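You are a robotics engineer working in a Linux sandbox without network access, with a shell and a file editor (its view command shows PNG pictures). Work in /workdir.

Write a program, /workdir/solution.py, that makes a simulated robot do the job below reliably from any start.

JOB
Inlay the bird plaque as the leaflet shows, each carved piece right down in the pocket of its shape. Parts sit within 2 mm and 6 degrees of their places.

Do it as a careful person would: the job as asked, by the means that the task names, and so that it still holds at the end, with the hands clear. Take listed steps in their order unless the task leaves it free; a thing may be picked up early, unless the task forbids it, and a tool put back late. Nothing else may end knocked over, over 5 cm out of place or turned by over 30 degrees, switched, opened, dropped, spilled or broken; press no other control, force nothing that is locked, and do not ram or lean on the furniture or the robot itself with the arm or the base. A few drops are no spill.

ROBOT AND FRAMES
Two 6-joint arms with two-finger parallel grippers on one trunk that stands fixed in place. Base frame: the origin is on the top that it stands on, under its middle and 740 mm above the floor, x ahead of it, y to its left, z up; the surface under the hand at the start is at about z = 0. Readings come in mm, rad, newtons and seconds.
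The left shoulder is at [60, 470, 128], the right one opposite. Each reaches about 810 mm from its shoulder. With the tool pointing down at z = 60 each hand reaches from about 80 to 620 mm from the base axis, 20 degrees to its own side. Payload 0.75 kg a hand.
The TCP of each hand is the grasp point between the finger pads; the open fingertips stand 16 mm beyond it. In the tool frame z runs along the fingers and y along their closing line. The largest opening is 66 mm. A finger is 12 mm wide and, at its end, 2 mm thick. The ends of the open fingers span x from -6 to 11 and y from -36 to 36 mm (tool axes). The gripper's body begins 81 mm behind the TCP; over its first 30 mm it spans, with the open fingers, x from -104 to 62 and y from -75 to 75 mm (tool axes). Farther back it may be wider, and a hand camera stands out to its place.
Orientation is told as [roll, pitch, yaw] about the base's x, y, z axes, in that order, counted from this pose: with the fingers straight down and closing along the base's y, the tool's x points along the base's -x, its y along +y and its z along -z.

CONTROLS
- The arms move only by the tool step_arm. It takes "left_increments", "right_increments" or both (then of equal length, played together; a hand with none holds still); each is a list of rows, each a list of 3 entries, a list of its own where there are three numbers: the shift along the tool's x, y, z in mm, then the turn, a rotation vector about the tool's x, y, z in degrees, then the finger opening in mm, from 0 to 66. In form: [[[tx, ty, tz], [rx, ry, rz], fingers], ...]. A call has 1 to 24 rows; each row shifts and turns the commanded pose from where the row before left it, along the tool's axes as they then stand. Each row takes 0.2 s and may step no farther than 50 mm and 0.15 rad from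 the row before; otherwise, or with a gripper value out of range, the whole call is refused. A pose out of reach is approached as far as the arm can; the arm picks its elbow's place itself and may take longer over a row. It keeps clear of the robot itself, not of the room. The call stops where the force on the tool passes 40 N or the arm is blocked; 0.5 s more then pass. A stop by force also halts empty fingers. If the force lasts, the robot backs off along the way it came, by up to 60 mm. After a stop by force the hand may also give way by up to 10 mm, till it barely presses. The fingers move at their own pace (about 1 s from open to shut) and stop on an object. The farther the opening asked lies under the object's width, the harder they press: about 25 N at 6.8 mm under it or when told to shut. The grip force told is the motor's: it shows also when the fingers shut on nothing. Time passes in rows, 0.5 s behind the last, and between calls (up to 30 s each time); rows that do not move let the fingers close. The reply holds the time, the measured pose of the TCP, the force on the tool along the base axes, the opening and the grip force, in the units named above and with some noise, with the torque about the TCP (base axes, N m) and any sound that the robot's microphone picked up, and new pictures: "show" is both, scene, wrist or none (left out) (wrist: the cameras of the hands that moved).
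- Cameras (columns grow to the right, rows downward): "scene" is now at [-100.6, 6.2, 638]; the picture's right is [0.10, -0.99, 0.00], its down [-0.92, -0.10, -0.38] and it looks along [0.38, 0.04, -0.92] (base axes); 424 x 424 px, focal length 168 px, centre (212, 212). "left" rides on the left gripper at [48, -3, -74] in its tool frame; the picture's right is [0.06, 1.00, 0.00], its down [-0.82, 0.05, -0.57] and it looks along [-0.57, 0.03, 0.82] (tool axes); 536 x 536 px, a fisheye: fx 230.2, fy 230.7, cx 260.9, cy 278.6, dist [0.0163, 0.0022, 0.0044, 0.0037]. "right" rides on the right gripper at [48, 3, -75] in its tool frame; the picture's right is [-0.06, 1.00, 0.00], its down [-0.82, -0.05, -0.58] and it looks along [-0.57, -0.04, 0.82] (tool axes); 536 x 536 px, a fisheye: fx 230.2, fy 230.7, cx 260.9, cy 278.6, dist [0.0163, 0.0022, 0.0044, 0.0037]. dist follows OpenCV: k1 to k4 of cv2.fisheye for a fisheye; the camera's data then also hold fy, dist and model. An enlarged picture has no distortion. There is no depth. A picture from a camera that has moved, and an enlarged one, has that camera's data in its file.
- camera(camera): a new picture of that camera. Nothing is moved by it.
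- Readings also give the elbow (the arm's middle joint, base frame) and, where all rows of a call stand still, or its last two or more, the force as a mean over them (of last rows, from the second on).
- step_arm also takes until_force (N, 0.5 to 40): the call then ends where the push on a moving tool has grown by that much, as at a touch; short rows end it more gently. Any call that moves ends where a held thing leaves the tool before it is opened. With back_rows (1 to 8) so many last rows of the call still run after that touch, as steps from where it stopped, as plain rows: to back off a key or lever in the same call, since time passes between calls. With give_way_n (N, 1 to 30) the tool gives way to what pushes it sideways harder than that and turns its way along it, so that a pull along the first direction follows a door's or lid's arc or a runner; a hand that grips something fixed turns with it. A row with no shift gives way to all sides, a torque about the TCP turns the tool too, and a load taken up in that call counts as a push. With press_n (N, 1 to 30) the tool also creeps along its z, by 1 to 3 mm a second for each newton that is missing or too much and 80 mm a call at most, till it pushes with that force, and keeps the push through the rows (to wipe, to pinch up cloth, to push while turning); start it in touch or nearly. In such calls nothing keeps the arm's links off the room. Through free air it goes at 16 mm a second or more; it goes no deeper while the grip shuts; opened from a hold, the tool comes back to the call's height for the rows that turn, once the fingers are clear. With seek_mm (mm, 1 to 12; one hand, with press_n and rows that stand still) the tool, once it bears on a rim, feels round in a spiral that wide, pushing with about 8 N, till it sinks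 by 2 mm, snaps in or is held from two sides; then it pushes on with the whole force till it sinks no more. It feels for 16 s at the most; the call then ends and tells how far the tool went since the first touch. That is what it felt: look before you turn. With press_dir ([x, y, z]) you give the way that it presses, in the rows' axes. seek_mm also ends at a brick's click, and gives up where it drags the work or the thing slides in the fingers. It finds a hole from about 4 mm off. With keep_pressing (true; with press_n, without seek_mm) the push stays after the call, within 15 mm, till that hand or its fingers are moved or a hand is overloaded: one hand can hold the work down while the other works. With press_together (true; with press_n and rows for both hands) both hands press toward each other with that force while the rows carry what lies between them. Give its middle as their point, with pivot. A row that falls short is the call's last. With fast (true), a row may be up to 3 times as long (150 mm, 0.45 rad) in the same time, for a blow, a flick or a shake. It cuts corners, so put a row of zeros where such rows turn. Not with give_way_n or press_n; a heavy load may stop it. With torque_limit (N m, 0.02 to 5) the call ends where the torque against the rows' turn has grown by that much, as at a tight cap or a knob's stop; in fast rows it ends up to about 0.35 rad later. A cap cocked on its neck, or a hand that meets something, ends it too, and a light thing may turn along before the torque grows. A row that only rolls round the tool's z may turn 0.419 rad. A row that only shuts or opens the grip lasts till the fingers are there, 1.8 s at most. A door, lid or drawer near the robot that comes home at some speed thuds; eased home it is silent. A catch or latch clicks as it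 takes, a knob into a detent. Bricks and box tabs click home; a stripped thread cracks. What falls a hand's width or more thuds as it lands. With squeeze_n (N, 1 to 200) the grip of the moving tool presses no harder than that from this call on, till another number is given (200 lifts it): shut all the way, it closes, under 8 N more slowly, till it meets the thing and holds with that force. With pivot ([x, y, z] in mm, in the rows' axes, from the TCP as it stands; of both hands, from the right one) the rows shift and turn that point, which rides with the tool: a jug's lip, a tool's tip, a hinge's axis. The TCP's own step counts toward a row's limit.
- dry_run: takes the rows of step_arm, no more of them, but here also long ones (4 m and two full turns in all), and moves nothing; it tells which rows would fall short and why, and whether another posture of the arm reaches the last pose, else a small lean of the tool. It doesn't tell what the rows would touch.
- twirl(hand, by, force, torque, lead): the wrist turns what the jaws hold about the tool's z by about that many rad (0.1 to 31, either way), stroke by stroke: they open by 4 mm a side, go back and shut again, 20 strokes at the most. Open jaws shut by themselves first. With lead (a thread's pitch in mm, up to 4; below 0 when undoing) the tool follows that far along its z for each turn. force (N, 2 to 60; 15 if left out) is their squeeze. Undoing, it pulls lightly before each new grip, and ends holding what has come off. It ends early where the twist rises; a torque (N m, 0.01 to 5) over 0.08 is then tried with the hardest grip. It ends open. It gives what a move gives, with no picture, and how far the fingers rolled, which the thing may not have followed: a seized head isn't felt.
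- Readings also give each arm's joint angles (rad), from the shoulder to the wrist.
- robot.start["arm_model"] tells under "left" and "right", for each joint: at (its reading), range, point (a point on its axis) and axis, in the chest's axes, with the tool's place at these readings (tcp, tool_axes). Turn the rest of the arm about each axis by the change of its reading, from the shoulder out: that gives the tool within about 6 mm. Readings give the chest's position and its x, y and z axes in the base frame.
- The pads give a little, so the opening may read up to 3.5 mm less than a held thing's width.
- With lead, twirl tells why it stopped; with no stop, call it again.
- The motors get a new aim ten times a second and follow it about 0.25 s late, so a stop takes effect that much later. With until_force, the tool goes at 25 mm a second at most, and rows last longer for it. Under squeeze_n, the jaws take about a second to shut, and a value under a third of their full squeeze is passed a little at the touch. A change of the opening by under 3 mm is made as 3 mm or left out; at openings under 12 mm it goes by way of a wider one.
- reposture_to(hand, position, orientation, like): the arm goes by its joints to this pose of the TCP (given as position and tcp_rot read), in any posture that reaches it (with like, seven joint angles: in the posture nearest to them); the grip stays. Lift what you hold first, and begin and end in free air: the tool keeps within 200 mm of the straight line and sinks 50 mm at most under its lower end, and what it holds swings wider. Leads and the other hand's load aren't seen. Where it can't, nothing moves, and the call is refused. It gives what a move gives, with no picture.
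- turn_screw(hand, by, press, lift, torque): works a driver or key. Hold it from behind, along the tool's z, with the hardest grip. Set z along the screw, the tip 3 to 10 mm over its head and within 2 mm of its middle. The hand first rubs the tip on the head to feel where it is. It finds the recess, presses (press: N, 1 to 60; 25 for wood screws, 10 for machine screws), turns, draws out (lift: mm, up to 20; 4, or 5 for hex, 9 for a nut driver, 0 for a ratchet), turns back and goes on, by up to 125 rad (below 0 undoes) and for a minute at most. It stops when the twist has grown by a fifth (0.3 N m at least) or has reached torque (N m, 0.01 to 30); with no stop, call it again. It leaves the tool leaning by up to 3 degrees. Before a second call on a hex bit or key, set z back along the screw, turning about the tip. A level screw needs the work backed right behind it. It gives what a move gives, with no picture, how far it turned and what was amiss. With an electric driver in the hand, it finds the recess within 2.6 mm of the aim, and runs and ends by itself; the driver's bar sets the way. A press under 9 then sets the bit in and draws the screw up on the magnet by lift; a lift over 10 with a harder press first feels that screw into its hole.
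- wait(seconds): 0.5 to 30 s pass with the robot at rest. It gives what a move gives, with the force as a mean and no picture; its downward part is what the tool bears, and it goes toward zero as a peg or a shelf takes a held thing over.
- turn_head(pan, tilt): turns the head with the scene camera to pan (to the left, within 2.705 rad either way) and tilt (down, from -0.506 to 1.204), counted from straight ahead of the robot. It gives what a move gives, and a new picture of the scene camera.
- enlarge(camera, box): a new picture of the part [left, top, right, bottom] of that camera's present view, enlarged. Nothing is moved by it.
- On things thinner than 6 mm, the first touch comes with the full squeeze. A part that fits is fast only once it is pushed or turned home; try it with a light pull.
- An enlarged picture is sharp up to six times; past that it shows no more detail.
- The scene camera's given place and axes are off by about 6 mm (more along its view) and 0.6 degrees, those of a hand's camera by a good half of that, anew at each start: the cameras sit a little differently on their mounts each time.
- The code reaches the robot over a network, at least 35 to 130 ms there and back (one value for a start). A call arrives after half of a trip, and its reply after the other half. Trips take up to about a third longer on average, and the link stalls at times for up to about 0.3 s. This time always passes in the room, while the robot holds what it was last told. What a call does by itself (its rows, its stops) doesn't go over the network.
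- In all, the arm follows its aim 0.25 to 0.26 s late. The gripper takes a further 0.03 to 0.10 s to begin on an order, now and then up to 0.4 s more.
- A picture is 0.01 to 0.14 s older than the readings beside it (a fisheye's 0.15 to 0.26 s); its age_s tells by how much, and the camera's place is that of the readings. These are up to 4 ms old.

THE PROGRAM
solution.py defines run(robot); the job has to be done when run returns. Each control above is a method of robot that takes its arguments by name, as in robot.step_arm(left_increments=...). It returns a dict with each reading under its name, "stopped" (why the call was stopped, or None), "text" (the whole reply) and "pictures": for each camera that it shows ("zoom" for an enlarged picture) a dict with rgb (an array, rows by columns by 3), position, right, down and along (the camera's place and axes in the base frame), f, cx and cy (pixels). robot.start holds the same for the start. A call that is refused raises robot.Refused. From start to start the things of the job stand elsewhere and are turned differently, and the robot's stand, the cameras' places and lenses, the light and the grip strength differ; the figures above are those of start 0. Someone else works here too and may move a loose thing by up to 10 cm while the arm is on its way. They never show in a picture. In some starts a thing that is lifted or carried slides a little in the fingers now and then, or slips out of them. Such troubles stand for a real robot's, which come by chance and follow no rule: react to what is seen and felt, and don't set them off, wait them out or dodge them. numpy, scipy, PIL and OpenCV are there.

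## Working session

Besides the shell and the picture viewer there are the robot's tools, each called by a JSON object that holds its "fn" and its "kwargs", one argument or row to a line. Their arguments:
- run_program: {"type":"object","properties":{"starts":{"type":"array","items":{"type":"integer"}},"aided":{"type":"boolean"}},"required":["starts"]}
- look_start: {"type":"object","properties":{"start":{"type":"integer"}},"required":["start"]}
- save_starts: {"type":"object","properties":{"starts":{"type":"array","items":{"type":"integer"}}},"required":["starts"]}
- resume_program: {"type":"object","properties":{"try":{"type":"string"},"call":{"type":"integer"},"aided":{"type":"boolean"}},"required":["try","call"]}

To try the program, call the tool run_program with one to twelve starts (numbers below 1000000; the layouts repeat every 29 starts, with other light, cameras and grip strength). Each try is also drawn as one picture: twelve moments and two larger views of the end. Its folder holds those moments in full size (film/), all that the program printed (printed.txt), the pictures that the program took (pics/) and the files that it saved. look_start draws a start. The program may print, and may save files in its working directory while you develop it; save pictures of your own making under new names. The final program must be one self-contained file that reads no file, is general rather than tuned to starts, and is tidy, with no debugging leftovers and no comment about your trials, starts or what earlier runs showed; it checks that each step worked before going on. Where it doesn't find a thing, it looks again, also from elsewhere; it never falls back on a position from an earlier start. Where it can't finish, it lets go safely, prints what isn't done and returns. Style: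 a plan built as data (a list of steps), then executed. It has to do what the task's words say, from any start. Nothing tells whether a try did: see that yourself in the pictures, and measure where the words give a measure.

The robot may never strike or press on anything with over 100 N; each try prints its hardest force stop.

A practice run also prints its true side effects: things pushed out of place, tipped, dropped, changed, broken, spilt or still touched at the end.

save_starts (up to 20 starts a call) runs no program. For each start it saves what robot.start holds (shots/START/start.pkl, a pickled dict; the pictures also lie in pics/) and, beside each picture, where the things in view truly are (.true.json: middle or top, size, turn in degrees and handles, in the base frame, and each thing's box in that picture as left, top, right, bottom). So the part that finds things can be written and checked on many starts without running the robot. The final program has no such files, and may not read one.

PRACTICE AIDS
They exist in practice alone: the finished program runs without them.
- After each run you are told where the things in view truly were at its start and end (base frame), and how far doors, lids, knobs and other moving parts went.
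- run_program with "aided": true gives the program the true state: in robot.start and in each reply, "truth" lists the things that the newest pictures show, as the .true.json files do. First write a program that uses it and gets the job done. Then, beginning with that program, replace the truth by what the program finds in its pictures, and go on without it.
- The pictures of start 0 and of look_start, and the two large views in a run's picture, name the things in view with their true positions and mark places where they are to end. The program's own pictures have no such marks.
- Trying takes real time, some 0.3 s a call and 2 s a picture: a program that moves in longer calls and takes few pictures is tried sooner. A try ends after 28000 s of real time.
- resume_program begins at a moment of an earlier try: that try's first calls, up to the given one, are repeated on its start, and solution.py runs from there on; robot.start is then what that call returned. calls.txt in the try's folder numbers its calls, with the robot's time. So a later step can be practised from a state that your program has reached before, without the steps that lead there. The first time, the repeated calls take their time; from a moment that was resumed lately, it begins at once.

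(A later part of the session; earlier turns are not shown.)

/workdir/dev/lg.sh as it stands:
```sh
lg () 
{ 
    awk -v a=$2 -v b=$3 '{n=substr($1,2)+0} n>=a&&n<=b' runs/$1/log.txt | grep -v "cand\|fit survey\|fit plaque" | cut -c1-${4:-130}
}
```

```bash
cd /workdir; source dev/lg.sh; f(){ lg $1 $2 $3 ${4:-150} | grep -v "lower \|fit \|over grip\|at grip\|plaque seen\|survey ("; }; f 027_start1 450 545; echo; f 027_start1 905 985; echo; f 027_start4 613 860 | grep "TRUTH\|rests\|tumble\|grip\|touch" | cut -c1-100 | head -70
```

```text
#451   held long leaf 0.9 moved [0.11 0.16 -0.52 | 0.0 1.4 0.1] width 19.3 20.6
#453 DROP long leaf
#453 Looking again: DROPPED long leaf.
#458  grip right 0.4 10 width 21 at [ 400. -271.    6.] long leaf 0
#460   rests 0 -> 0 [0.88, 0.7, 0, 0, 0, 0, 0, 0, 0, 0, 0, 0, 0, 0] tilt 0
#460   TRUTH [(8, 0, [400.0, -263.0, 15.0])] 
#460   seen long leaf [-2.02 3.00 1.30 | -0.4 -0.3 -0.2]
#469   held long leaf 0.87 moved [0.15 0.07 -0.45 | 0.0 -0.5 -0.1] width 19.3 20.6
#471   held long leaf 0.85 moved [0.02 -0.04 -0.02 | -0.1 -0.1 -0.0] width 19.3 20.6
#479   held long leaf 0.83 moved [-0.31 -0.04 0.52 | -0.2 1.9 0.1] width 19.3 20.6
#496 RESULT upper long leaf [-0.41 0.09 0.12 | -0.0 0.3 -0.2] 0.96 t 644.3
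#496 Looking again: the long leaf is out of reach.
#501 Looking again: the long leaf is out of reach.
#504  grip left 50.5 30 width 25 at [447. -45.  24.] long leaf 8
#506   rests 8 -> 1 [0.81, 0.83, 0, 0, 0, 0, 0.8, 0, 0.79, 0, 0, 0, 0, 0] tilt 2
#506   TRUTH [(17, 0, [430.0, -47.0, 27.0])] 
#506   seen long leaf [24.25 35.13 -23.66 | -2.4 -1.8 151.7]
#506 Looking again: the long leaf is out of reach.
#515  grip right 12.4 10 width 27 at [441. -26.  24.] long leaf 13
#519   rests 13 -> 0 [0.97, 0, 0, 0, 0, 0, 0, 0, 0, 0, 0.93, 0.94, 0, 0] tilt 4
#519   TRUTH [(24, 0, [430.0, -47.0, 27.0])] 
#519   seen long leaf [20.33 -18.02 -5.47 | 4.1 2.1 50.9]
#519  grip right 5.4 10 width 21 at [427. -50.  19.] long leaf 0
#521   rests 0 -> 0 [0.97, 0.74, 0, 0, 0, 0, 0, 0, 0, 0, 0, 0, 0, 0] tilt 1
#521   TRUTH [(4, 0, [430.0, -47.0, 27.0])] 
#521   seen long leaf [0.17 -0.60 1.41 | -0.7 -0.2 0.1]
#531   held long leaf 0.95 moved [0.32 -0.60 -0.17 | -2.8 0.8 0.3] width 19.3 20.6
#533   held long leaf 0.91 moved [-0.36 0.74 -0.21 | 2.5 1.1 -0.1] width 19.3 20.6
#540   held long leaf 0.86 moved [0.14 0.02 0.17 | 0.1 -1.1 -0.1] width 19.3 20.6

#915 RESULT upper berry [1.17 -0.20 -0.06 | 0.0 -0.6 -0.0] 0.93 t 1263.5
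#915  grip left 8.0 0 width 17 at [234.  82.  24.] berry 2
#917   TRUTH [(220, 0, [438.0, 0.0, 27.0])] NONE
#917 Looking again: the berry is not where it was.
#924  grip left 97.7 30 width 18 at [242.  79.   0.] berry 2
#926   rests 2 -> 2 [0.3, 0.35, 0.73] tilt 6
#926   TRUTH [(211, 0, [438.0, 0.0, 27.0])] 
#926 Looking again: the berry is not where it was.
#941  grip right 8.4 0 width 17 at [ 273. -117.   24.] berry 2
#943   TRUTH [(170, 152, [425.0, -40.0, 31.0])] NONE
#943 Looking again: the berry is not where it was.
#960  grip left 16.2 0 width 18 at [360.  43.  24.] berry 2
#964   TRUTH [(89, 0, [438.0, 0.0, 27.0])] NONE
#964 Looking again: the berry is not where it was.
#983 Looking again: no berry is to be seen.

#618  grip left 8.2 0 width 23 at [313.  31.  24.] branch 5
#620   rests 5 -> 2 [0.67, 0, 0.71, 0, 0.8, 0.73, 0, 0.73] tilt 5
#620   TRUTH [(9, 62, [322.0, 32.0, 29.0])] 
#620  grip left 8.2 0 width 17 at [313.  32.  44.] branch 2
#622   rests 2 -> 2 [0.73, 0, 0.8, 0.81, 0, 0.74, 0, 0] tilt 15
#622   TRUTH [(9, 62, [322.0, 32.0, 29.0])] 
#630   tumble cost 0.5
#630  tumble [360. 300.  17.]
#636   touch [0.19 0.61 0.72 | -0.2 0.1 -0.1] [-0.2  0.9 -0. ]
#642  grip left -1.0 0 width 15 at [362. 286.   6.] branch 0
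#645   rests 0 -> 3 [0.62, 0.58, 0.84, 0.88, 0.58, 0.55, 0.61, 0.44] tilt 5
#645   TRUTH [(21, 90, [367.0, 306.0, 13.0])] 
#645  grip left 8.0 0 width 17 at [360. 303.   6.] branch 3
#648   rests 3 -> 3 [0.59, 0.5, 0.88, 0.95, 0.58, 0.61, 0.68, 0.64] tilt 4
#648   TRUTH [(7, 90, [367.0, 306.0, 13.0])] 
#660   tumble cost 1.6
#660  tumble [300. 330.  14.]
#665   touch [0.54 -0.54 -0.18 | 0.1 -0.0 0.0] [-0.2  0.5  0.5]
#671  grip left -1.0 0 width 15 at [314. 329.   6.] branch 0
#674   rests 0 -> 3 [0.68, 0.51, 0.94, 0.97, 0.68, 0.72, 0.65, 0.6] tilt 3
#674   TRUTH [(4, 90, [314.0, 333.0, 13.0])] 
#674  grip left 8.2 0 width 17 at [306. 331.   6.] branch 3
#677   rests 3 -> 3 [0.63, 0.55, 0.88, 0.91, 0.63, 0.51, 0.58, 0.6] tilt 5
#677   TRUTH [(8, 90, [314.0, 333.0, 13.0])] 
#688   tumble cost 60
#703  grip left 24.1 0 width 17 at [160.   0.   0.] branch 3
#705   rests 3 -> 3 [0.59, 0.59, 0.85, 0.87, 0.6, 0.66, 0.61, 0.52] tilt 2
#705   TRUTH [(8, 90, [168.0, 1.0, 7.0])] 
#705  grip left 24.1 0 width 17 at [159.   0.   0.] branch 3
#707   rests 3 -> 3 [0.6, 0.56, 0.8, 0.95, 0.56, 0.68, 0.57, 0.54] tilt 3
#707   TRUTH [(9, 90, [168.0, 1.0, 7.0])] 
#718   tumble cost 3.2
#718  tumble [360. 270.  14.]
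#724   touch [0.49 2.64 -1.57 | -0.1 0.0 -0.2] [-0.5  0.4  3. ]
#730  grip left -1.4 0 width 15 at [360. 256.   6.] branch 0
#732   rests 0 -> 1 [0.52, 0.96, 0, 0, 0, 0, 0, 0] tilt 2
#732   TRUTH [(12, 180, [371.0, 261.0, 15.0])] 
#732  grip left 23.9 0 width 15 at [361. 258.   7.] branch 1
#734   rests 1 -> 1 [0.55, 0.97, 0, 0, 0, 0, 0, 0] tilt 2
#734   TRUTH [(10, 180, [371.0, 261.0, 15.0])] 
#745   tumble cost 1.9
#745  tumble [300. 300.  13.]
#750   touch [0.03 0.93 -0.23 | 0.2 -0.1 0.1] [ 0.8  0.  -0.6]
#756  grip left 24.1 0 width 17 at [315. 300.   6.] branch 2
#758   rests 2 -> 2 [0.61, 0.67, 0.89, 0.9, 0.6, 0.6, 0.61, 0.56] tilt 7
#758   TRUTH [(6, 90, [321.0, 300.0, 13.0])] 
#768   tumble cost 60
#780  grip left 72.1 0 width 17 at [160.   0.   0.] branch 2
#782   rests 2 -> 3 [0.63, 0.51, 0.8, 0.9, 0.5, 0.68, 0.64, 0.53] tilt 1
#782   TRUTH [(11, 90, [171.0, -1.0, 7.0])] 
#782  grip left 72.1 0 width 17 at [162.  -2.  -0.] branch 3
#784   rests 3 -> 3 [0.62, 0.56, 0.79, 0.93, 0.58, 0.62, 0.61, 0.56] tilt 3
#784   TRUTH [(9, 90, [171.0, -1.0, 7.0])] 
#795   tumble cost 3.0
#795  tumble [360. 270.  14.]
#802   touch [0.39 1.96 -0.54 | -0.4 0.1 0.1] [-0.4  0.9  1.8]
#808  grip left -1.4 0 width 15 at [360. 256.   6.] branch 0
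#810   rests 0 -> 1 [0.74, 0.92, 0, 0, 0, 0, 0, 0] tilt 2
#810   TRUTH [(8, 180, [368.0, 258.0, 15.0])] 
#810  grip left 72.4 0 width 15 at [358. 255.   8.] branch 1
#813   rests 1 -> 1 [0.62, 0.96, 0, 0, 0, 0, 0, 0] tilt 2
#813   TRUTH [(10, 180, [368.0, 258.0, 15.0])] 
#821   tumble cost 1.9
#821  tumble [300. 300.  12.]
#826   touch [0.57 0.43 0.91 | 0.0 -0.1 0.1] [-0.5  0.6 -0.9]
#832  grip left 72.1 0 width 17 at [315. 300.   6.] branch 3
#834   rests 3 -> 3 [0.6, 0.65, 0.9, 0.9, 0.62, 0.6, 0.56, 0.55] tilt 3
#834   TRUTH [(5, 90, [318.0, 304.0, 14.0])] 
#834  grip left 72.1 0 width 17 at [312. 303.   6.] branch 3
#836   rests 3 -> 3 [0.63, 0.65, 0.9, 0.91, 0.61, 0.7, 0.61, 0.63] tilt 3
```

```bash
cd /workdir && ls && cmp solution.py final_v1.py; wc -l solution.py final_v1.py src/*.py && diff -r src src_v4 | head -200
```

```text
__pycache__
dev
final_v1.py
pics
runs
shots
solution.py
src
src_v1
src_v2
src_v3
src_v4
start0
  1782 solution.py
  1782 final_v1.py
   121 src/a_geometry.py
   318 src/b_shapes.py
   267 src/c_vision.py
   224 src/d_arms.py
   197 src/e_table.py
   191 src/f_planning.py
   319 src/g_skills.py
   194 src/h_job.py
  5395 total
diff -r src/b_shapes.py src_v4/b_shapes.py
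183c183
<         self.on_side, self.leaning = turn[2, 2] > -0.5, turn[2, 2] > 0.1
---
>         self.on_side, self.leaning = turn[2, 2] > -0.5, turn[2, 2] > 0.5
202c202
<     turns = [(180, 0)] + ([(-90, 0)] if piece.round else list(itertools.product((-90, -60, -30), yaws)))
---
>     turns = [(180, 0)] + ([(-90, 0)] if piece.round else list(itertools.product((-90, -30), yaws)))
diff -r src/d_arms.py src_v4/d_arms.py
107,110d106
<     @property
<     def eye(self):
<         return (self.tool @ self.camera)[:3, 3]
< 
diff -r src/e_table.py src_v4/e_table.py
38,40c38,39
<     """The level pose that leaves the model's middle where it is, unless its faces plainly lean."""
<     lean = abs(np.arcsin(frame[2, 1])) if model.on_side else tilt_of(frame)
<     if lean > 12 * DEG and not PIECES[model.kind].round:
---
>     """The level pose that leaves the model's middle where it is, unless it plainly leans on something."""
>     if tilt_of(frame) > 12 * DEG and not PIECES[model.kind].round:
162,170d160
< 
<     def rested(self, frame, eye, model, but):
<         """A piece on its side shows its distance badly: its pose, slid along the line of sight onto bare ground."""
<         middle = carry(frame, model.middle)
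<         ground = self.ground(middle)
<         shift = sight_at(middle[None], eye, ground + model.middle[2])[0] - middle
<         rim = along_sides(footprint(pose(shift) @ frame, model), 3)[0]
<         bare = self.room(at_height(rim, ground + 1), but).min() > 0
<         return pose(shift) @ frame if model.on_side and bare and norm(shift) < 20 else frame
diff -r src/f_planning.py src_v4/f_planning.py
157c157
<     Gives the piece's pose as it touches down on its edge, or None. It is to fall the way that the hand leans.
---
>     Gives the piece's pose as it touches down on its edge, or None. It is to fall toward its pose's +z.
161,164c161,162
<     rolls = []
<     for yaw in [0] if model.on_side else [closing, closing + np.pi]:
<         ahead, _, up = (pose(turn=(0, 0, -yaw)) @ grip.tool)[:3, 2]
<         rolls.append(pose(turn=(ROLL, 0, 0)) @ pose(turn=(0, np.arctan2(ahead, -up), 0)) @ pose(turn=(0, 0, -yaw)))
---
>     rolls = [pose(turn=(ROLL, 0, 0)) @ pose(turn=(0, 0, -yaw))
>              for yaw in ([0] if model.on_side else [closing, closing + np.pi])]
185c183
<             cost += 0.3 * strain(side, pose(-40 * unit(tool[:3, 2] * (1, 1, 0))) @ tool, headroom=-30)
---
>             cost += 0.3 * strain(side, pose(40 * unit(frame[:3, 2] * (1, 1, 0))) @ tool, headroom=-30)
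diff -r src/g_skills.py src_v4/g_skills.py
89,92c89
<     own = view.pose @ fit.pose @ model.rest
<     model, frame = nearest_rest(model.kind, own)
<     if model.on_side and expected.on_side and not expected.leaning and tilt_of(own @ inv(expected.rest)) < 30 * DEG:
<         model, frame = expected, own @ inv(expected.rest)
---
>     model, frame = nearest_rest(model.kind, view.pose @ fit.pose @ model.rest)
173,174c170
<     seen = table.rested(found.frame, hand.eye, found.model, piece)
<     lying = levelled(seen, found.model)
---
>     seen, lying = found.frame, levelled(found.frame, found.model)
183d178
<     seen = table.rested(seen, hand.eye, model, piece)
231,232c226
<     goal = frame @ inv(hand.held.frame)
<     away = -unit(goal[:3, 2] * (1, 1, 0))
---
>     goal, away = frame @ inv(hand.held.frame), unit(frame[:3, 2] * (1, 1, 0))
309c303,304
<     cover = plaque.cover(pocket, inv(hand.tool @ hand.camera) @ seen)
---
>     camera = hand.tool @ hand.camera
>     cover = plaque.cover(pocket, inv(camera) @ seen)
314c309
<     resting = slid(frame, carry(inv(seen), hand.eye), model, place[2, 3])
---
>     resting = slid(frame, carry(inv(seen), camera[:3, 3]), model, place[2, 3])
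diff -r src/h_job.py src_v4/h_job.py
105c105
<             if gap < 4 and self.table.on_plaque(piece.frame):
---
>             if gap < 4 and piece.merit > SURE and self.table.on_plaque(piece.frame):
170c170
<         + [(Job.inlay, (pocket,), 24) for pocket in POCKETS]
---
>         + [(Job.inlay, (pocket,), 14) for pocket in POCKETS]
```

```bash
cd /workdir && cat src/a_geometry.py src/b_shapes.py
```

```text
"""Inlays the bird plaque: twelve carved pieces, each right down in the pocket of its shape.

The scene camera finds the plaque and the pieces by their known outlines. A hand takes a piece,
measures with its own camera how the piece sits in the fingers and where the pocket is, lowers it
in line and checks that it is seated. The plan is the list PLAN at the end of the file.
"""
import contextlib
import functools
import itertools
from collections import Counter
from dataclasses import dataclass

import cv2
import numpy as np
from numpy.lib.stride_tricks import sliding_window_view
from scipy.ndimage import map_coordinates, maximum_filter, median_filter
from scipy.optimize import least_squares
from scipy.spatial import ConvexHull
from scipy.spatial.transform import Rotation

# ----------------------------------------------------------------------------- geometry
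# Lengths are in mm and angles in rad. A pose is a 4 x 4 matrix.

inv = np.linalg.inv
norm = np.linalg.norm
DEG = np.pi / 180


def pose(shift=(0, 0, 0), turn=(0, 0, 0)):
    """The pose with this origin and this rotation vector."""
    matrix = np.eye(4)
    matrix[:3, :3] = cv2.Rodrigues(np.array(turn, float))[0]
    matrix[:3, 3] = shift
    return matrix


def flat_pose(x, y, z, yaw):
    return pose((x, y, z), (0, 0, yaw))


def turn_of(matrix):
    return Rotation.from_matrix(matrix[:3, :3]).as_rotvec()


def yaw_of(matrix):
    return np.arctan2(matrix[1, 0] - matrix[0, 1], matrix[0, 0] + matrix[1, 1])


def tilt_of(matrix):
    return np.arccos(np.clip(matrix[2, 2], -1, 1))


def carry(matrix, points):
    return np.asarray(points, float) @ matrix[:3, :3].T + matrix[:3, 3]


def raised(matrix, height):
    return pose((0, 0, height)) @ matrix


def between(start, end, share):
    return pose(share * (end[:3, 3] - start[:3, 3])) @ start @ pose(turn=share * turn_of(inv(start) @ end))


def apart(first, second, radius=30):
    """How far a thing of this radius moves from one pose to the other."""
    return np.hypot(norm(first[:3, 3] - second[:3, 3]), radius * norm(turn_of(inv(first) @ second)))


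def wrap(angle):
    return (angle + np.pi) % (2 * np.pi) - np.pi


def unit(vectors):
    return vectors / (norm(vectors, axis=-1, keepdims=True) + 1e-12)


def at_height(points, z):
    return np.column_stack([points, np.broadcast_to(z, len(points))])


def inward_normals(polygon):
    sides = unit(np.roll(polygon, -1, 0) - polygon)
    return np.column_stack([-sides[:, 1], sides[:, 0]])


def inset(polygon, margin):
    """An anticlockwise polygon with every side moved inward by the margin."""
    after = inward_normals(polygon)
    before = np.roll(after, 1, 0)
    return polygon + margin * (after + before) / (1 + (after * before).sum(1))[:, None]


def convex(points):
    """The anticlockwise polygon round these points, as seen from above."""
    return points[ConvexHull(points[:, :2].round(6)).vertices, :2]


def depth_inside(polygon, points):
    """How far each point lies inside the polygon (below zero: outside)."""
    sides = np.roll(polygon, -1, 0) - polygon
    offsets = points[:, None, :2] - polygon
    share = np.clip((offsets * sides).sum(2) / (sides ** 2).sum(1), 0, 1)
    distance = norm(offsets - share[..., None] * sides, axis=2).min(1)
    spans = (offsets[..., 1] >= 0) != (offsets[..., 1] >= sides[:, 1])
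    left = (sides[:, 0] * offsets[..., 1] - sides[:, 1] * offsets[..., 0] > 0) == (sides[:, 1] > 0)
    return np.where((spans & left).sum(1) % 2 == 1, distance, -distance)


def along_sides(polygon, spacing, trim=0.6):
    """Points spread along a polygon's sides, clear of the corners, and the side of each."""
    points, sides = [], []
    for index, (start, end) in enumerate(zip(polygon, np.roll(polygon, -1, 0))):
        length = norm(end - start)
        count = max(1, round((length - 2 * trim) / spacing))
        reach = trim + (np.arange(count) + 0.5) / count * (length - 2 * trim)
        points.append(start + np.outer(reach / length, end - start))
        sides += [index] * count
    return np.vstack(points), np.array(sides)


# ----------------------------------------------------------------------------- the kit's shapes

CLEARANCE = 0.46
POCKET_DEPTH = 5.55

POCKET_OUTLINES = {
    "body": [(-29.92, 32.54), (-23.21, 24.58), (-24.97, 4.55), (-22.72, -8.25), (-15.51, -24.92),
             (-7.15, -32.75), (1.64, -38.50), (18.37, -36.13), (25.84, -38.06), (29.53, -43.66),
             (27.99, -12.62), (24.52, -1.73), (10.12, 19.72), (6.53, 36.67), (3.23, 41.91), (-3.19, 44.57),
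             (-11.54, 43.45), (-19.04, 37.62)],
    "wing": [(-2.64, 27.37), (-6.95, 27.33), (-14.63, 21.52), (-15.70, 9.49), (-13.17, -1.27), (-2.56, -24.38),
             (10.21, -23.16), (16.18, -23.70), (15.26, -4.68), (12.08, 4.97)],
    "tail": [(-13.80, 15.89), (-6.54, -12.72), (5.11, -14.61), (16.30, -14.56), (1.88, 15.96)],
    "branch": [(-28.64, 11.65), (-31.90, 3.53), (-29.61, -3.23), (6.85, -9.42), (32.29, -8.59), (35.83, 0.28),
               (8.36, 6.59)],
    "long leaf": [(29.23, -0.25), (15.27, 7.71), (-0.08, 11.26), (-16.26, 7.50), (-27.34, -0.39),
                  (-16.64, -7.83), (-2.22, -10.92), (12.76, -8.33)],
    "short leaf": [(20.07, 0.73), (8.85, 10.41), (-3.35, 12.71), (-13.64, 7.97), (-19.08, 0.73),
                   (-12.13, -8.80), (0.06, -13.32), (12.58, -8.50)],
    "berry": [(9.61 * np.cos(k * np.pi / 8), 9.61 * np.sin(k * np.pi / 8)) for k in range(16)],
}
# Each piece's carved top: how far it lies within the pocket's outline, and the height at which its
# edge shows on the far side and on the near side.
TOPS = {"body": (0.51, 19.56, 19.81), "wing": (0.48, 16.87, 17.01), "tail": (0.33, 17.90, 18.21),
        "branch": (0.40, 17.35, 16.45), "long leaf": (0.37, 17.01, 17.28), "short leaf": (0.29, 16.84, 16.92),
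        "berry": (0.38, 16.79, 17.11)}
# Colours against the table's wood, as logarithms of red over green, blue over green, and green.
RED, WALNUT = (0.52, 0.15, -0.72), (0.2, 0.1, -0.6)
TINTS = {"body": (-0.07, 0.14, 0.19), "wing": RED, "tail": RED, "berry": RED, "branch": (0.24, -0.09, -0.41),
         "long leaf": (-0.35, -0.28, -0.25), "short leaf": (0.0, -0.45, 0.06)}
# Weights of red, green and blue that rise from walnut to pale wood, even in shade, and from black to any colour.
PALER, BRIGHTER = np.array([-2.6, 5.0, -1.2]), np.array([0, 1.7, 0])
PLAQUE_HALF, PLAQUE_HEIGHT = 105.0, 24.0
TRAY_FLOOR = 6.3

# name: (kind of piece, x, y, yaw in degrees), from the plaque's middle, the bird's head toward +y
POCKETS = {
    "body": ("body", -7.53, 13.47, 0.0),
    "wing": ("wing", 0.37, 4.77, 0.0),
    "tail": ("tail", 22.78, -48.04, 0.0),
    "branch": ("branch", -36.39, -39.39, 0.0),
    "left long leaf": ("long leaf", -67.19, 17.79, 102.94),
    "upper long leaf": ("long leaf", 62.34, 61.27, 52.90),
    "lower long leaf": ("long leaf", 69.23, -42.20, -52.17),
    "upper short leaf": ("short leaf", -66.10, 72.52, 126.59),
    "right short leaf": ("short leaf", 68.55, 7.86, 11.61),
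    "lower short leaf": ("short leaf", -66.57, -74.13, -143.31),
    "upper berry": ("berry", 19.97, 77.91, 0.0),
    "lower berry": ("berry", -12.01, -77.99, 0.0),
}


def kind_of(pocket):
    return POCKETS[pocket][0]


def seat(pocket):
    """The pose of the seated piece in the plaque's frame; the wing's pocket is in the body."""
    _, x, y, yaw = POCKETS[pocket]
    z = PLAQUE_HEIGHT - POCKET_DEPTH
    if pocket == "wing":
        z += TOPS["body"][1] - POCKET_DEPTH
    return flat_pose(x, y, z, yaw * DEG)


def pocket_outline(pocket):
    return carry(seat(pocket), at_height(np.array(POCKET_OUTLINES[kind_of(pocket)]), 0))[:, :2]


@dataclass
class Edges:
    """Points on a model's edges, with the edges' directions.

    rise weighs red, green and blue so that their sum rises toward the left of the direction;
    it is zero where any change of colour will do.
    """
    points: np.ndarray
    directions: np.ndarray
    rise: np.ndarray

    @staticmethod
    def around(polygon, z, spacing, rise=(0, 0, 0)):
        points, sides = along_sides(polygon, spacing)
        directions = unit(np.roll(polygon, -1, 0) - polygon)[sides]
        return Edges(at_height(points, z), at_height(directions, 0), np.tile(rise, (len(points), 1)))

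    @staticmethod
    def line(start, end, count, rise=(0, 0, 0)):
        points = np.linspace(start, end, count + 2)[1:-1]
        return Edges(points, np.tile(unit(end - start), (count, 1)), np.tile(rise, (count, 1)))

    @staticmethod
    def join(parts):
        return Edges(*(np.concatenate(column) for column in
                       zip(*((e.points, e.directions, e.rise) for e in parts))))

    def __getitem__(self, keep):
        return Edges(self.points[keep], self.directions[keep], self.rise[keep])

    def __len__(self):
        return len(self.points)

    def moved(self, matrix):
        return Edges(carry(matrix, self.points), self.directions @ matrix[:3, :3].T, self.rise)

    def inward(self, distance):
        """The points of an outline's edges, moved this far into it."""
        return self.points + distance * np.cross((0, 0, 1), self.directions)

    def facing(self, eye):
        """Above zero where the eye is on the outer side of an outline's edge."""
        sight = unit(eye - self.points)
        return sight[:, 0] * self.directions[:, 1] - sight[:, 1] * self.directions[:, 0]


def sight_at(points, eye, z):
    """Where the lines from the eye through the points cross the height z."""
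    return points + (eye - points) * ((z - points[:, 2]) / (eye[2] - points[:, 2]))[:, None]


class Piece:
    """A carved piece: an upright prism whose frame lies in the middle of its underside."""

    upright, on_side, leaning = True, False, False
    rest = np.eye(4)

    def __init__(self, kind):
        self.kind, self.round = kind, kind == "berry"
        margin, self.height, near_height = TOPS[kind]
        self.outline = inset(np.array(POCKET_OUTLINES[kind]), CLEARANCE)
        self.radius = norm(self.outline, axis=1).max()
        self.middle = np.array([0, 0, self.height / 2])
        self.corners = at_height(self.outline, 0)
        self.hull = np.vstack([self.corners, at_height(self.outline, self.height)])
        spacing = 1.5 if kind == "body" else 1.0
        top = inset(np.array(POCKET_OUTLINES[kind]), margin)
        self.far, self.near = Edges.around(top, self.height, spacing), Edges.around(top, near_height, spacing)
        self.foot = Edges.around(self.outline, 0, spacing)
        self.marks = self.foot[:0]
        if kind == "body":
            wing = pocket_outline("wing") - seat("body")[:2, 3]
            self.marks = Edges.around(wing, self.height, spacing)

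    def top(self, eye, least=0.07):
        """The top's edges, but for those that run close beside the foot's."""
        return Edges.join([self.far[self.far.facing(eye) < 0.015], self.near[self.near.facing(eye) > least]])

    def edges(self, eye):
        """The edges that show from the eye, which is given in the piece's frame."""
        above = eye[2] > self.height / 2
        parts, rim = ([self.top(eye), self.marks], self.foot) if above else ([self.foot], self.near)
        walls = [rim[rim.facing(eye) > 0.012]]
        facing = -(inward_normals(self.outline) * unit(eye - self.corners)[:, :2]).sum(1)
        for corner, this, last in zip(self.corners, facing, np.roll(facing, 1)):
            if this * last < 0 and max(this, last) > 0.05:
                walls.append(Edges.line(corner, corner + (0, 0, self.height), 10))
        walls = Edges.join(walls)
        if 0 < eye[2] < self.height + 1:
            return Edges.join([walls, parts[0][parts[0].facing(eye) > 0.012]])
        clear = depth_inside(self.outline, sight_at(walls.points, eye, self.height * above)) < -0.15
        return Edges.join(parts + [walls[clear]])

    def hides(self, points, eye, margin=1.0):
        """Which points lie behind or within the piece as seen from the eye (all in its frame)."""
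        hidden = np.zeros(len(points), bool)
        near = norm(np.cross(points - self.middle, unit(eye - points)), axis=1) < self.radius + 12 + margin
        for z in np.linspace(0, self.height, 5):
            test = near & (points[:, 2] < z + 1)
            hidden[test] |= depth_inside(self.outline, sight_at(points[test], eye, z)) > -margin
        return hidden


class Toppled:
    """A piece that lies upside down, or with its top toward +y: on its side, or leaning on something.

    Its frame is level and lies on the ground under the piece; rest is the piece's own frame in it.
    """

    upright = False

    def __init__(self, piece, turn):
        self.piece, self.kind = piece, piece.kind
        self.on_side, self.leaning = turn[2, 2] > -0.5, turn[2, 2] > 0.1
        self.round = piece.round and not self.on_side
        self.rest = pose((*-carry(turn, piece.middle)[:2], -carry(turn, piece.hull)[:, 2].min())) @ turn
        self.hull, self.middle = carry(self.rest, piece.hull), carry(self.rest, piece.middle)
        self.outline = convex(self.hull) if self.on_side else carry(self.rest, piece.corners)[::-1, :2]
        self.height, self.radius = self.hull[:, 2].max(), piece.radius

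    def edges(self, eye):
        return self.piece.edges(carry(inv(self.rest), eye)).moved(self.rest)


def rests_of(piece):
    """The ways in which a piece can lie: upright, upside down, and on or toward each side that it balances on."""
    corners = convex(piece.outline)
    yaws = []
    for start, end in zip(corners, np.roll(corners, -1, 0)):
        along = unit(end - start)
        if start @ along < 0 < end @ along and norm(start - start @ along * along) < 30:
            yaws.append(np.pi - np.arctan2(along[1], along[0]))
    turns = [(180, 0)] + ([(-90, 0)] if piece.round else list(itertools.product((-90, -60, -30), yaws)))
    return [piece] + [Toppled(piece, pose(turn=(roll * DEG, 0, 0)) @ pose(turn=(0, 0, yaw))) for roll, yaw in turns]


PIECES = {kind: Piece(kind) for kind in POCKET_OUTLINES}
RESTS = {kind: rests_of(piece) for kind, piece in PIECES.items()}


class Plaque:
    """The dark plaque with its pale pocket floors; its frame lies in the middle of its underside.

    filled gives the pose of the piece in each pocket that has one; doubtful names those
    of them whose piece has yet to be seen right down.
    """

    outline = PLAQUE_HALF * np.array([(-1, -1), (1, -1), (1, 1), (-1, 1)], float)
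    middle = np.array([0, 0, PLAQUE_HEIGHT])
    height = PLAQUE_HEIGHT
    radius = 150.0

    def __init__(self):
        self.filled, self.doubtful = {}, set()
        self.far = Edges.around(self.outline, PLAQUE_HEIGHT, 2.5, -PALER)
        self.near = Edges.around(self.outline, PLAQUE_HEIGHT, 2.5, BRIGHTER)
        self.outlines = {name: pocket_outline(name) for name in POCKETS if name != "wing"}
        self.rims = {name: Edges.around(outline, PLAQUE_HEIGHT, 1.5, PALER)
                     for name, outline in self.outlines.items()}

    @property
    def inlaid(self):
        return {name: frame for name, frame in self.filled.items() if name not in self.doubtful}

    def empty(self, pocket):
        """Notes that this pocket has no piece; the wing's pocket goes with the body."""
        for name in (pocket, "wing") if pocket == "body" else (pocket,):
            self.filled.pop(name, None)
            self.doubtful.discard(name)

    def edges(self, eye):
        """The border, the rims of the pale floors and the tops of inlaid pieces, as far as they show."""
        floor = PLAQUE_HEIGHT - POCKET_DEPTH
        parts = [self.far[self.far.facing(eye) < 0], self.near[self.near.facing(eye) > 0.04]]
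        for name, rim in self.rims.items():
            if name not in self.filled:
                near = rim[rim.facing(eye) >= 0]
                far = rim[rim.facing(eye) < 0].moved(pose((0, 0, -POCKET_DEPTH)))
                for edges, z in ((near, floor), (far, PLAQUE_HEIGHT)):
                    parts.append(edges[depth_inside(self.outlines[name], sight_at(edges.inward(1), eye, z)) > 0.8])
        edges = Edges.join(parts)
        parts = [edges[~self.hides(edges.points, eye)]]
        for name, frame in self.inlaid.items():
            top = PIECES[kind_of(name)].top(carry(inv(frame), eye), 0.2).moved(frame)
            parts.append(top[~self.hides(top.points, eye, but=name)])
        return Edges.join(parts)

    def hides(self, points, eye, but=None):
        """Which points lie behind inlaid pieces."""
        hidden = np.zeros(len(points), bool)
        for name, frame in self.filled.items():
            if name != but:
                into = inv(frame)
                hidden |= PIECES[kind_of(name)].hides(carry(into, points), carry(into, eye), 1.5)
        return hidden

    def cover(self, pocket, frame):
        """Tells which points of a pocket's piece are sunk or behind others, with the plaque at this pose.

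        The pose and the points are in a camera's frame.
        """
        into, rim = inv(frame), seat(pocket)[2, 3] + POCKET_DEPTH + 0.7
        return lambda points: (carry(into, points)[:, 2] < rim) | self.hides(carry(into, points), into[:3, 3], pocket)

    def place_of(self, pocket):
        """Where a piece belongs; the wing goes by where the body has come to lie."""
        return self.filled["body"] @ inv(seat("body")) @ seat("wing") if pocket == "wing" else seat(pocket)


class Tray:
    """A shallow wooden tray, known by its rim."""

    outline = np.array([(-145, -130), (145, -130), (145, 130), (-145, 130)], float)
    height = 15.0
    radius = 195.0
    middle = np.array([0, 0, height])
    rim = Edges.around(inset(outline, 2.5), height - 3, 6.0)

    def edges(self, eye):
        return self.rim


class Fingers:
    """The fingertips as the hand's camera sees them, in the tool's frame."""

    TIP = np.array([3.4, 0.0, 16.6])
    PROFILE = np.array([(14.7, 10.3, -10), (8.45, 1.9, 16.6), (8.45, 0.3, 16.6), (-1.6, 0.3, 16.6), (-9.4, 0.3, -30)])
    KNUCKLE = np.array([21.5, 0.0, -37.5])
    middle = TIP

    def __init__(self, opening):
        self.opening = opening
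        self.profiles = {side: (self.PROFILE + (0, opening / 2, 0)) * (1, side, 1) for side in (1, -1)}

    def edges(self, eye):
        return Edges.join([Edges.line(start, end, count, -side * BRIGHTER) for side, profile in self.profiles.items()
                           for start, end, count in zip(profile, profile[1:], (20, 2, 10, 24))])

    def hides(self, points, eye, margin=1.0):
        sights = unit(points - eye)
        by_knuckles = sights @ np.cross((0, 1, 0), self.KNUCKLE - eye) < 0
        hidden = np.zeros(len(points), bool)
        for side, profile in self.profiles.items():
            normals = side * unit(np.cross(profile[:-1] - eye, profile[1:] - eye))
            outer, _, end, inner = (sights @ normals.T < margin / norm(self.TIP - eye)).T
            hidden |= (points[:, 1] * side > self.opening / 2 + 0.5) & (outer | by_knuckles) & end & inner
        return hidden
```

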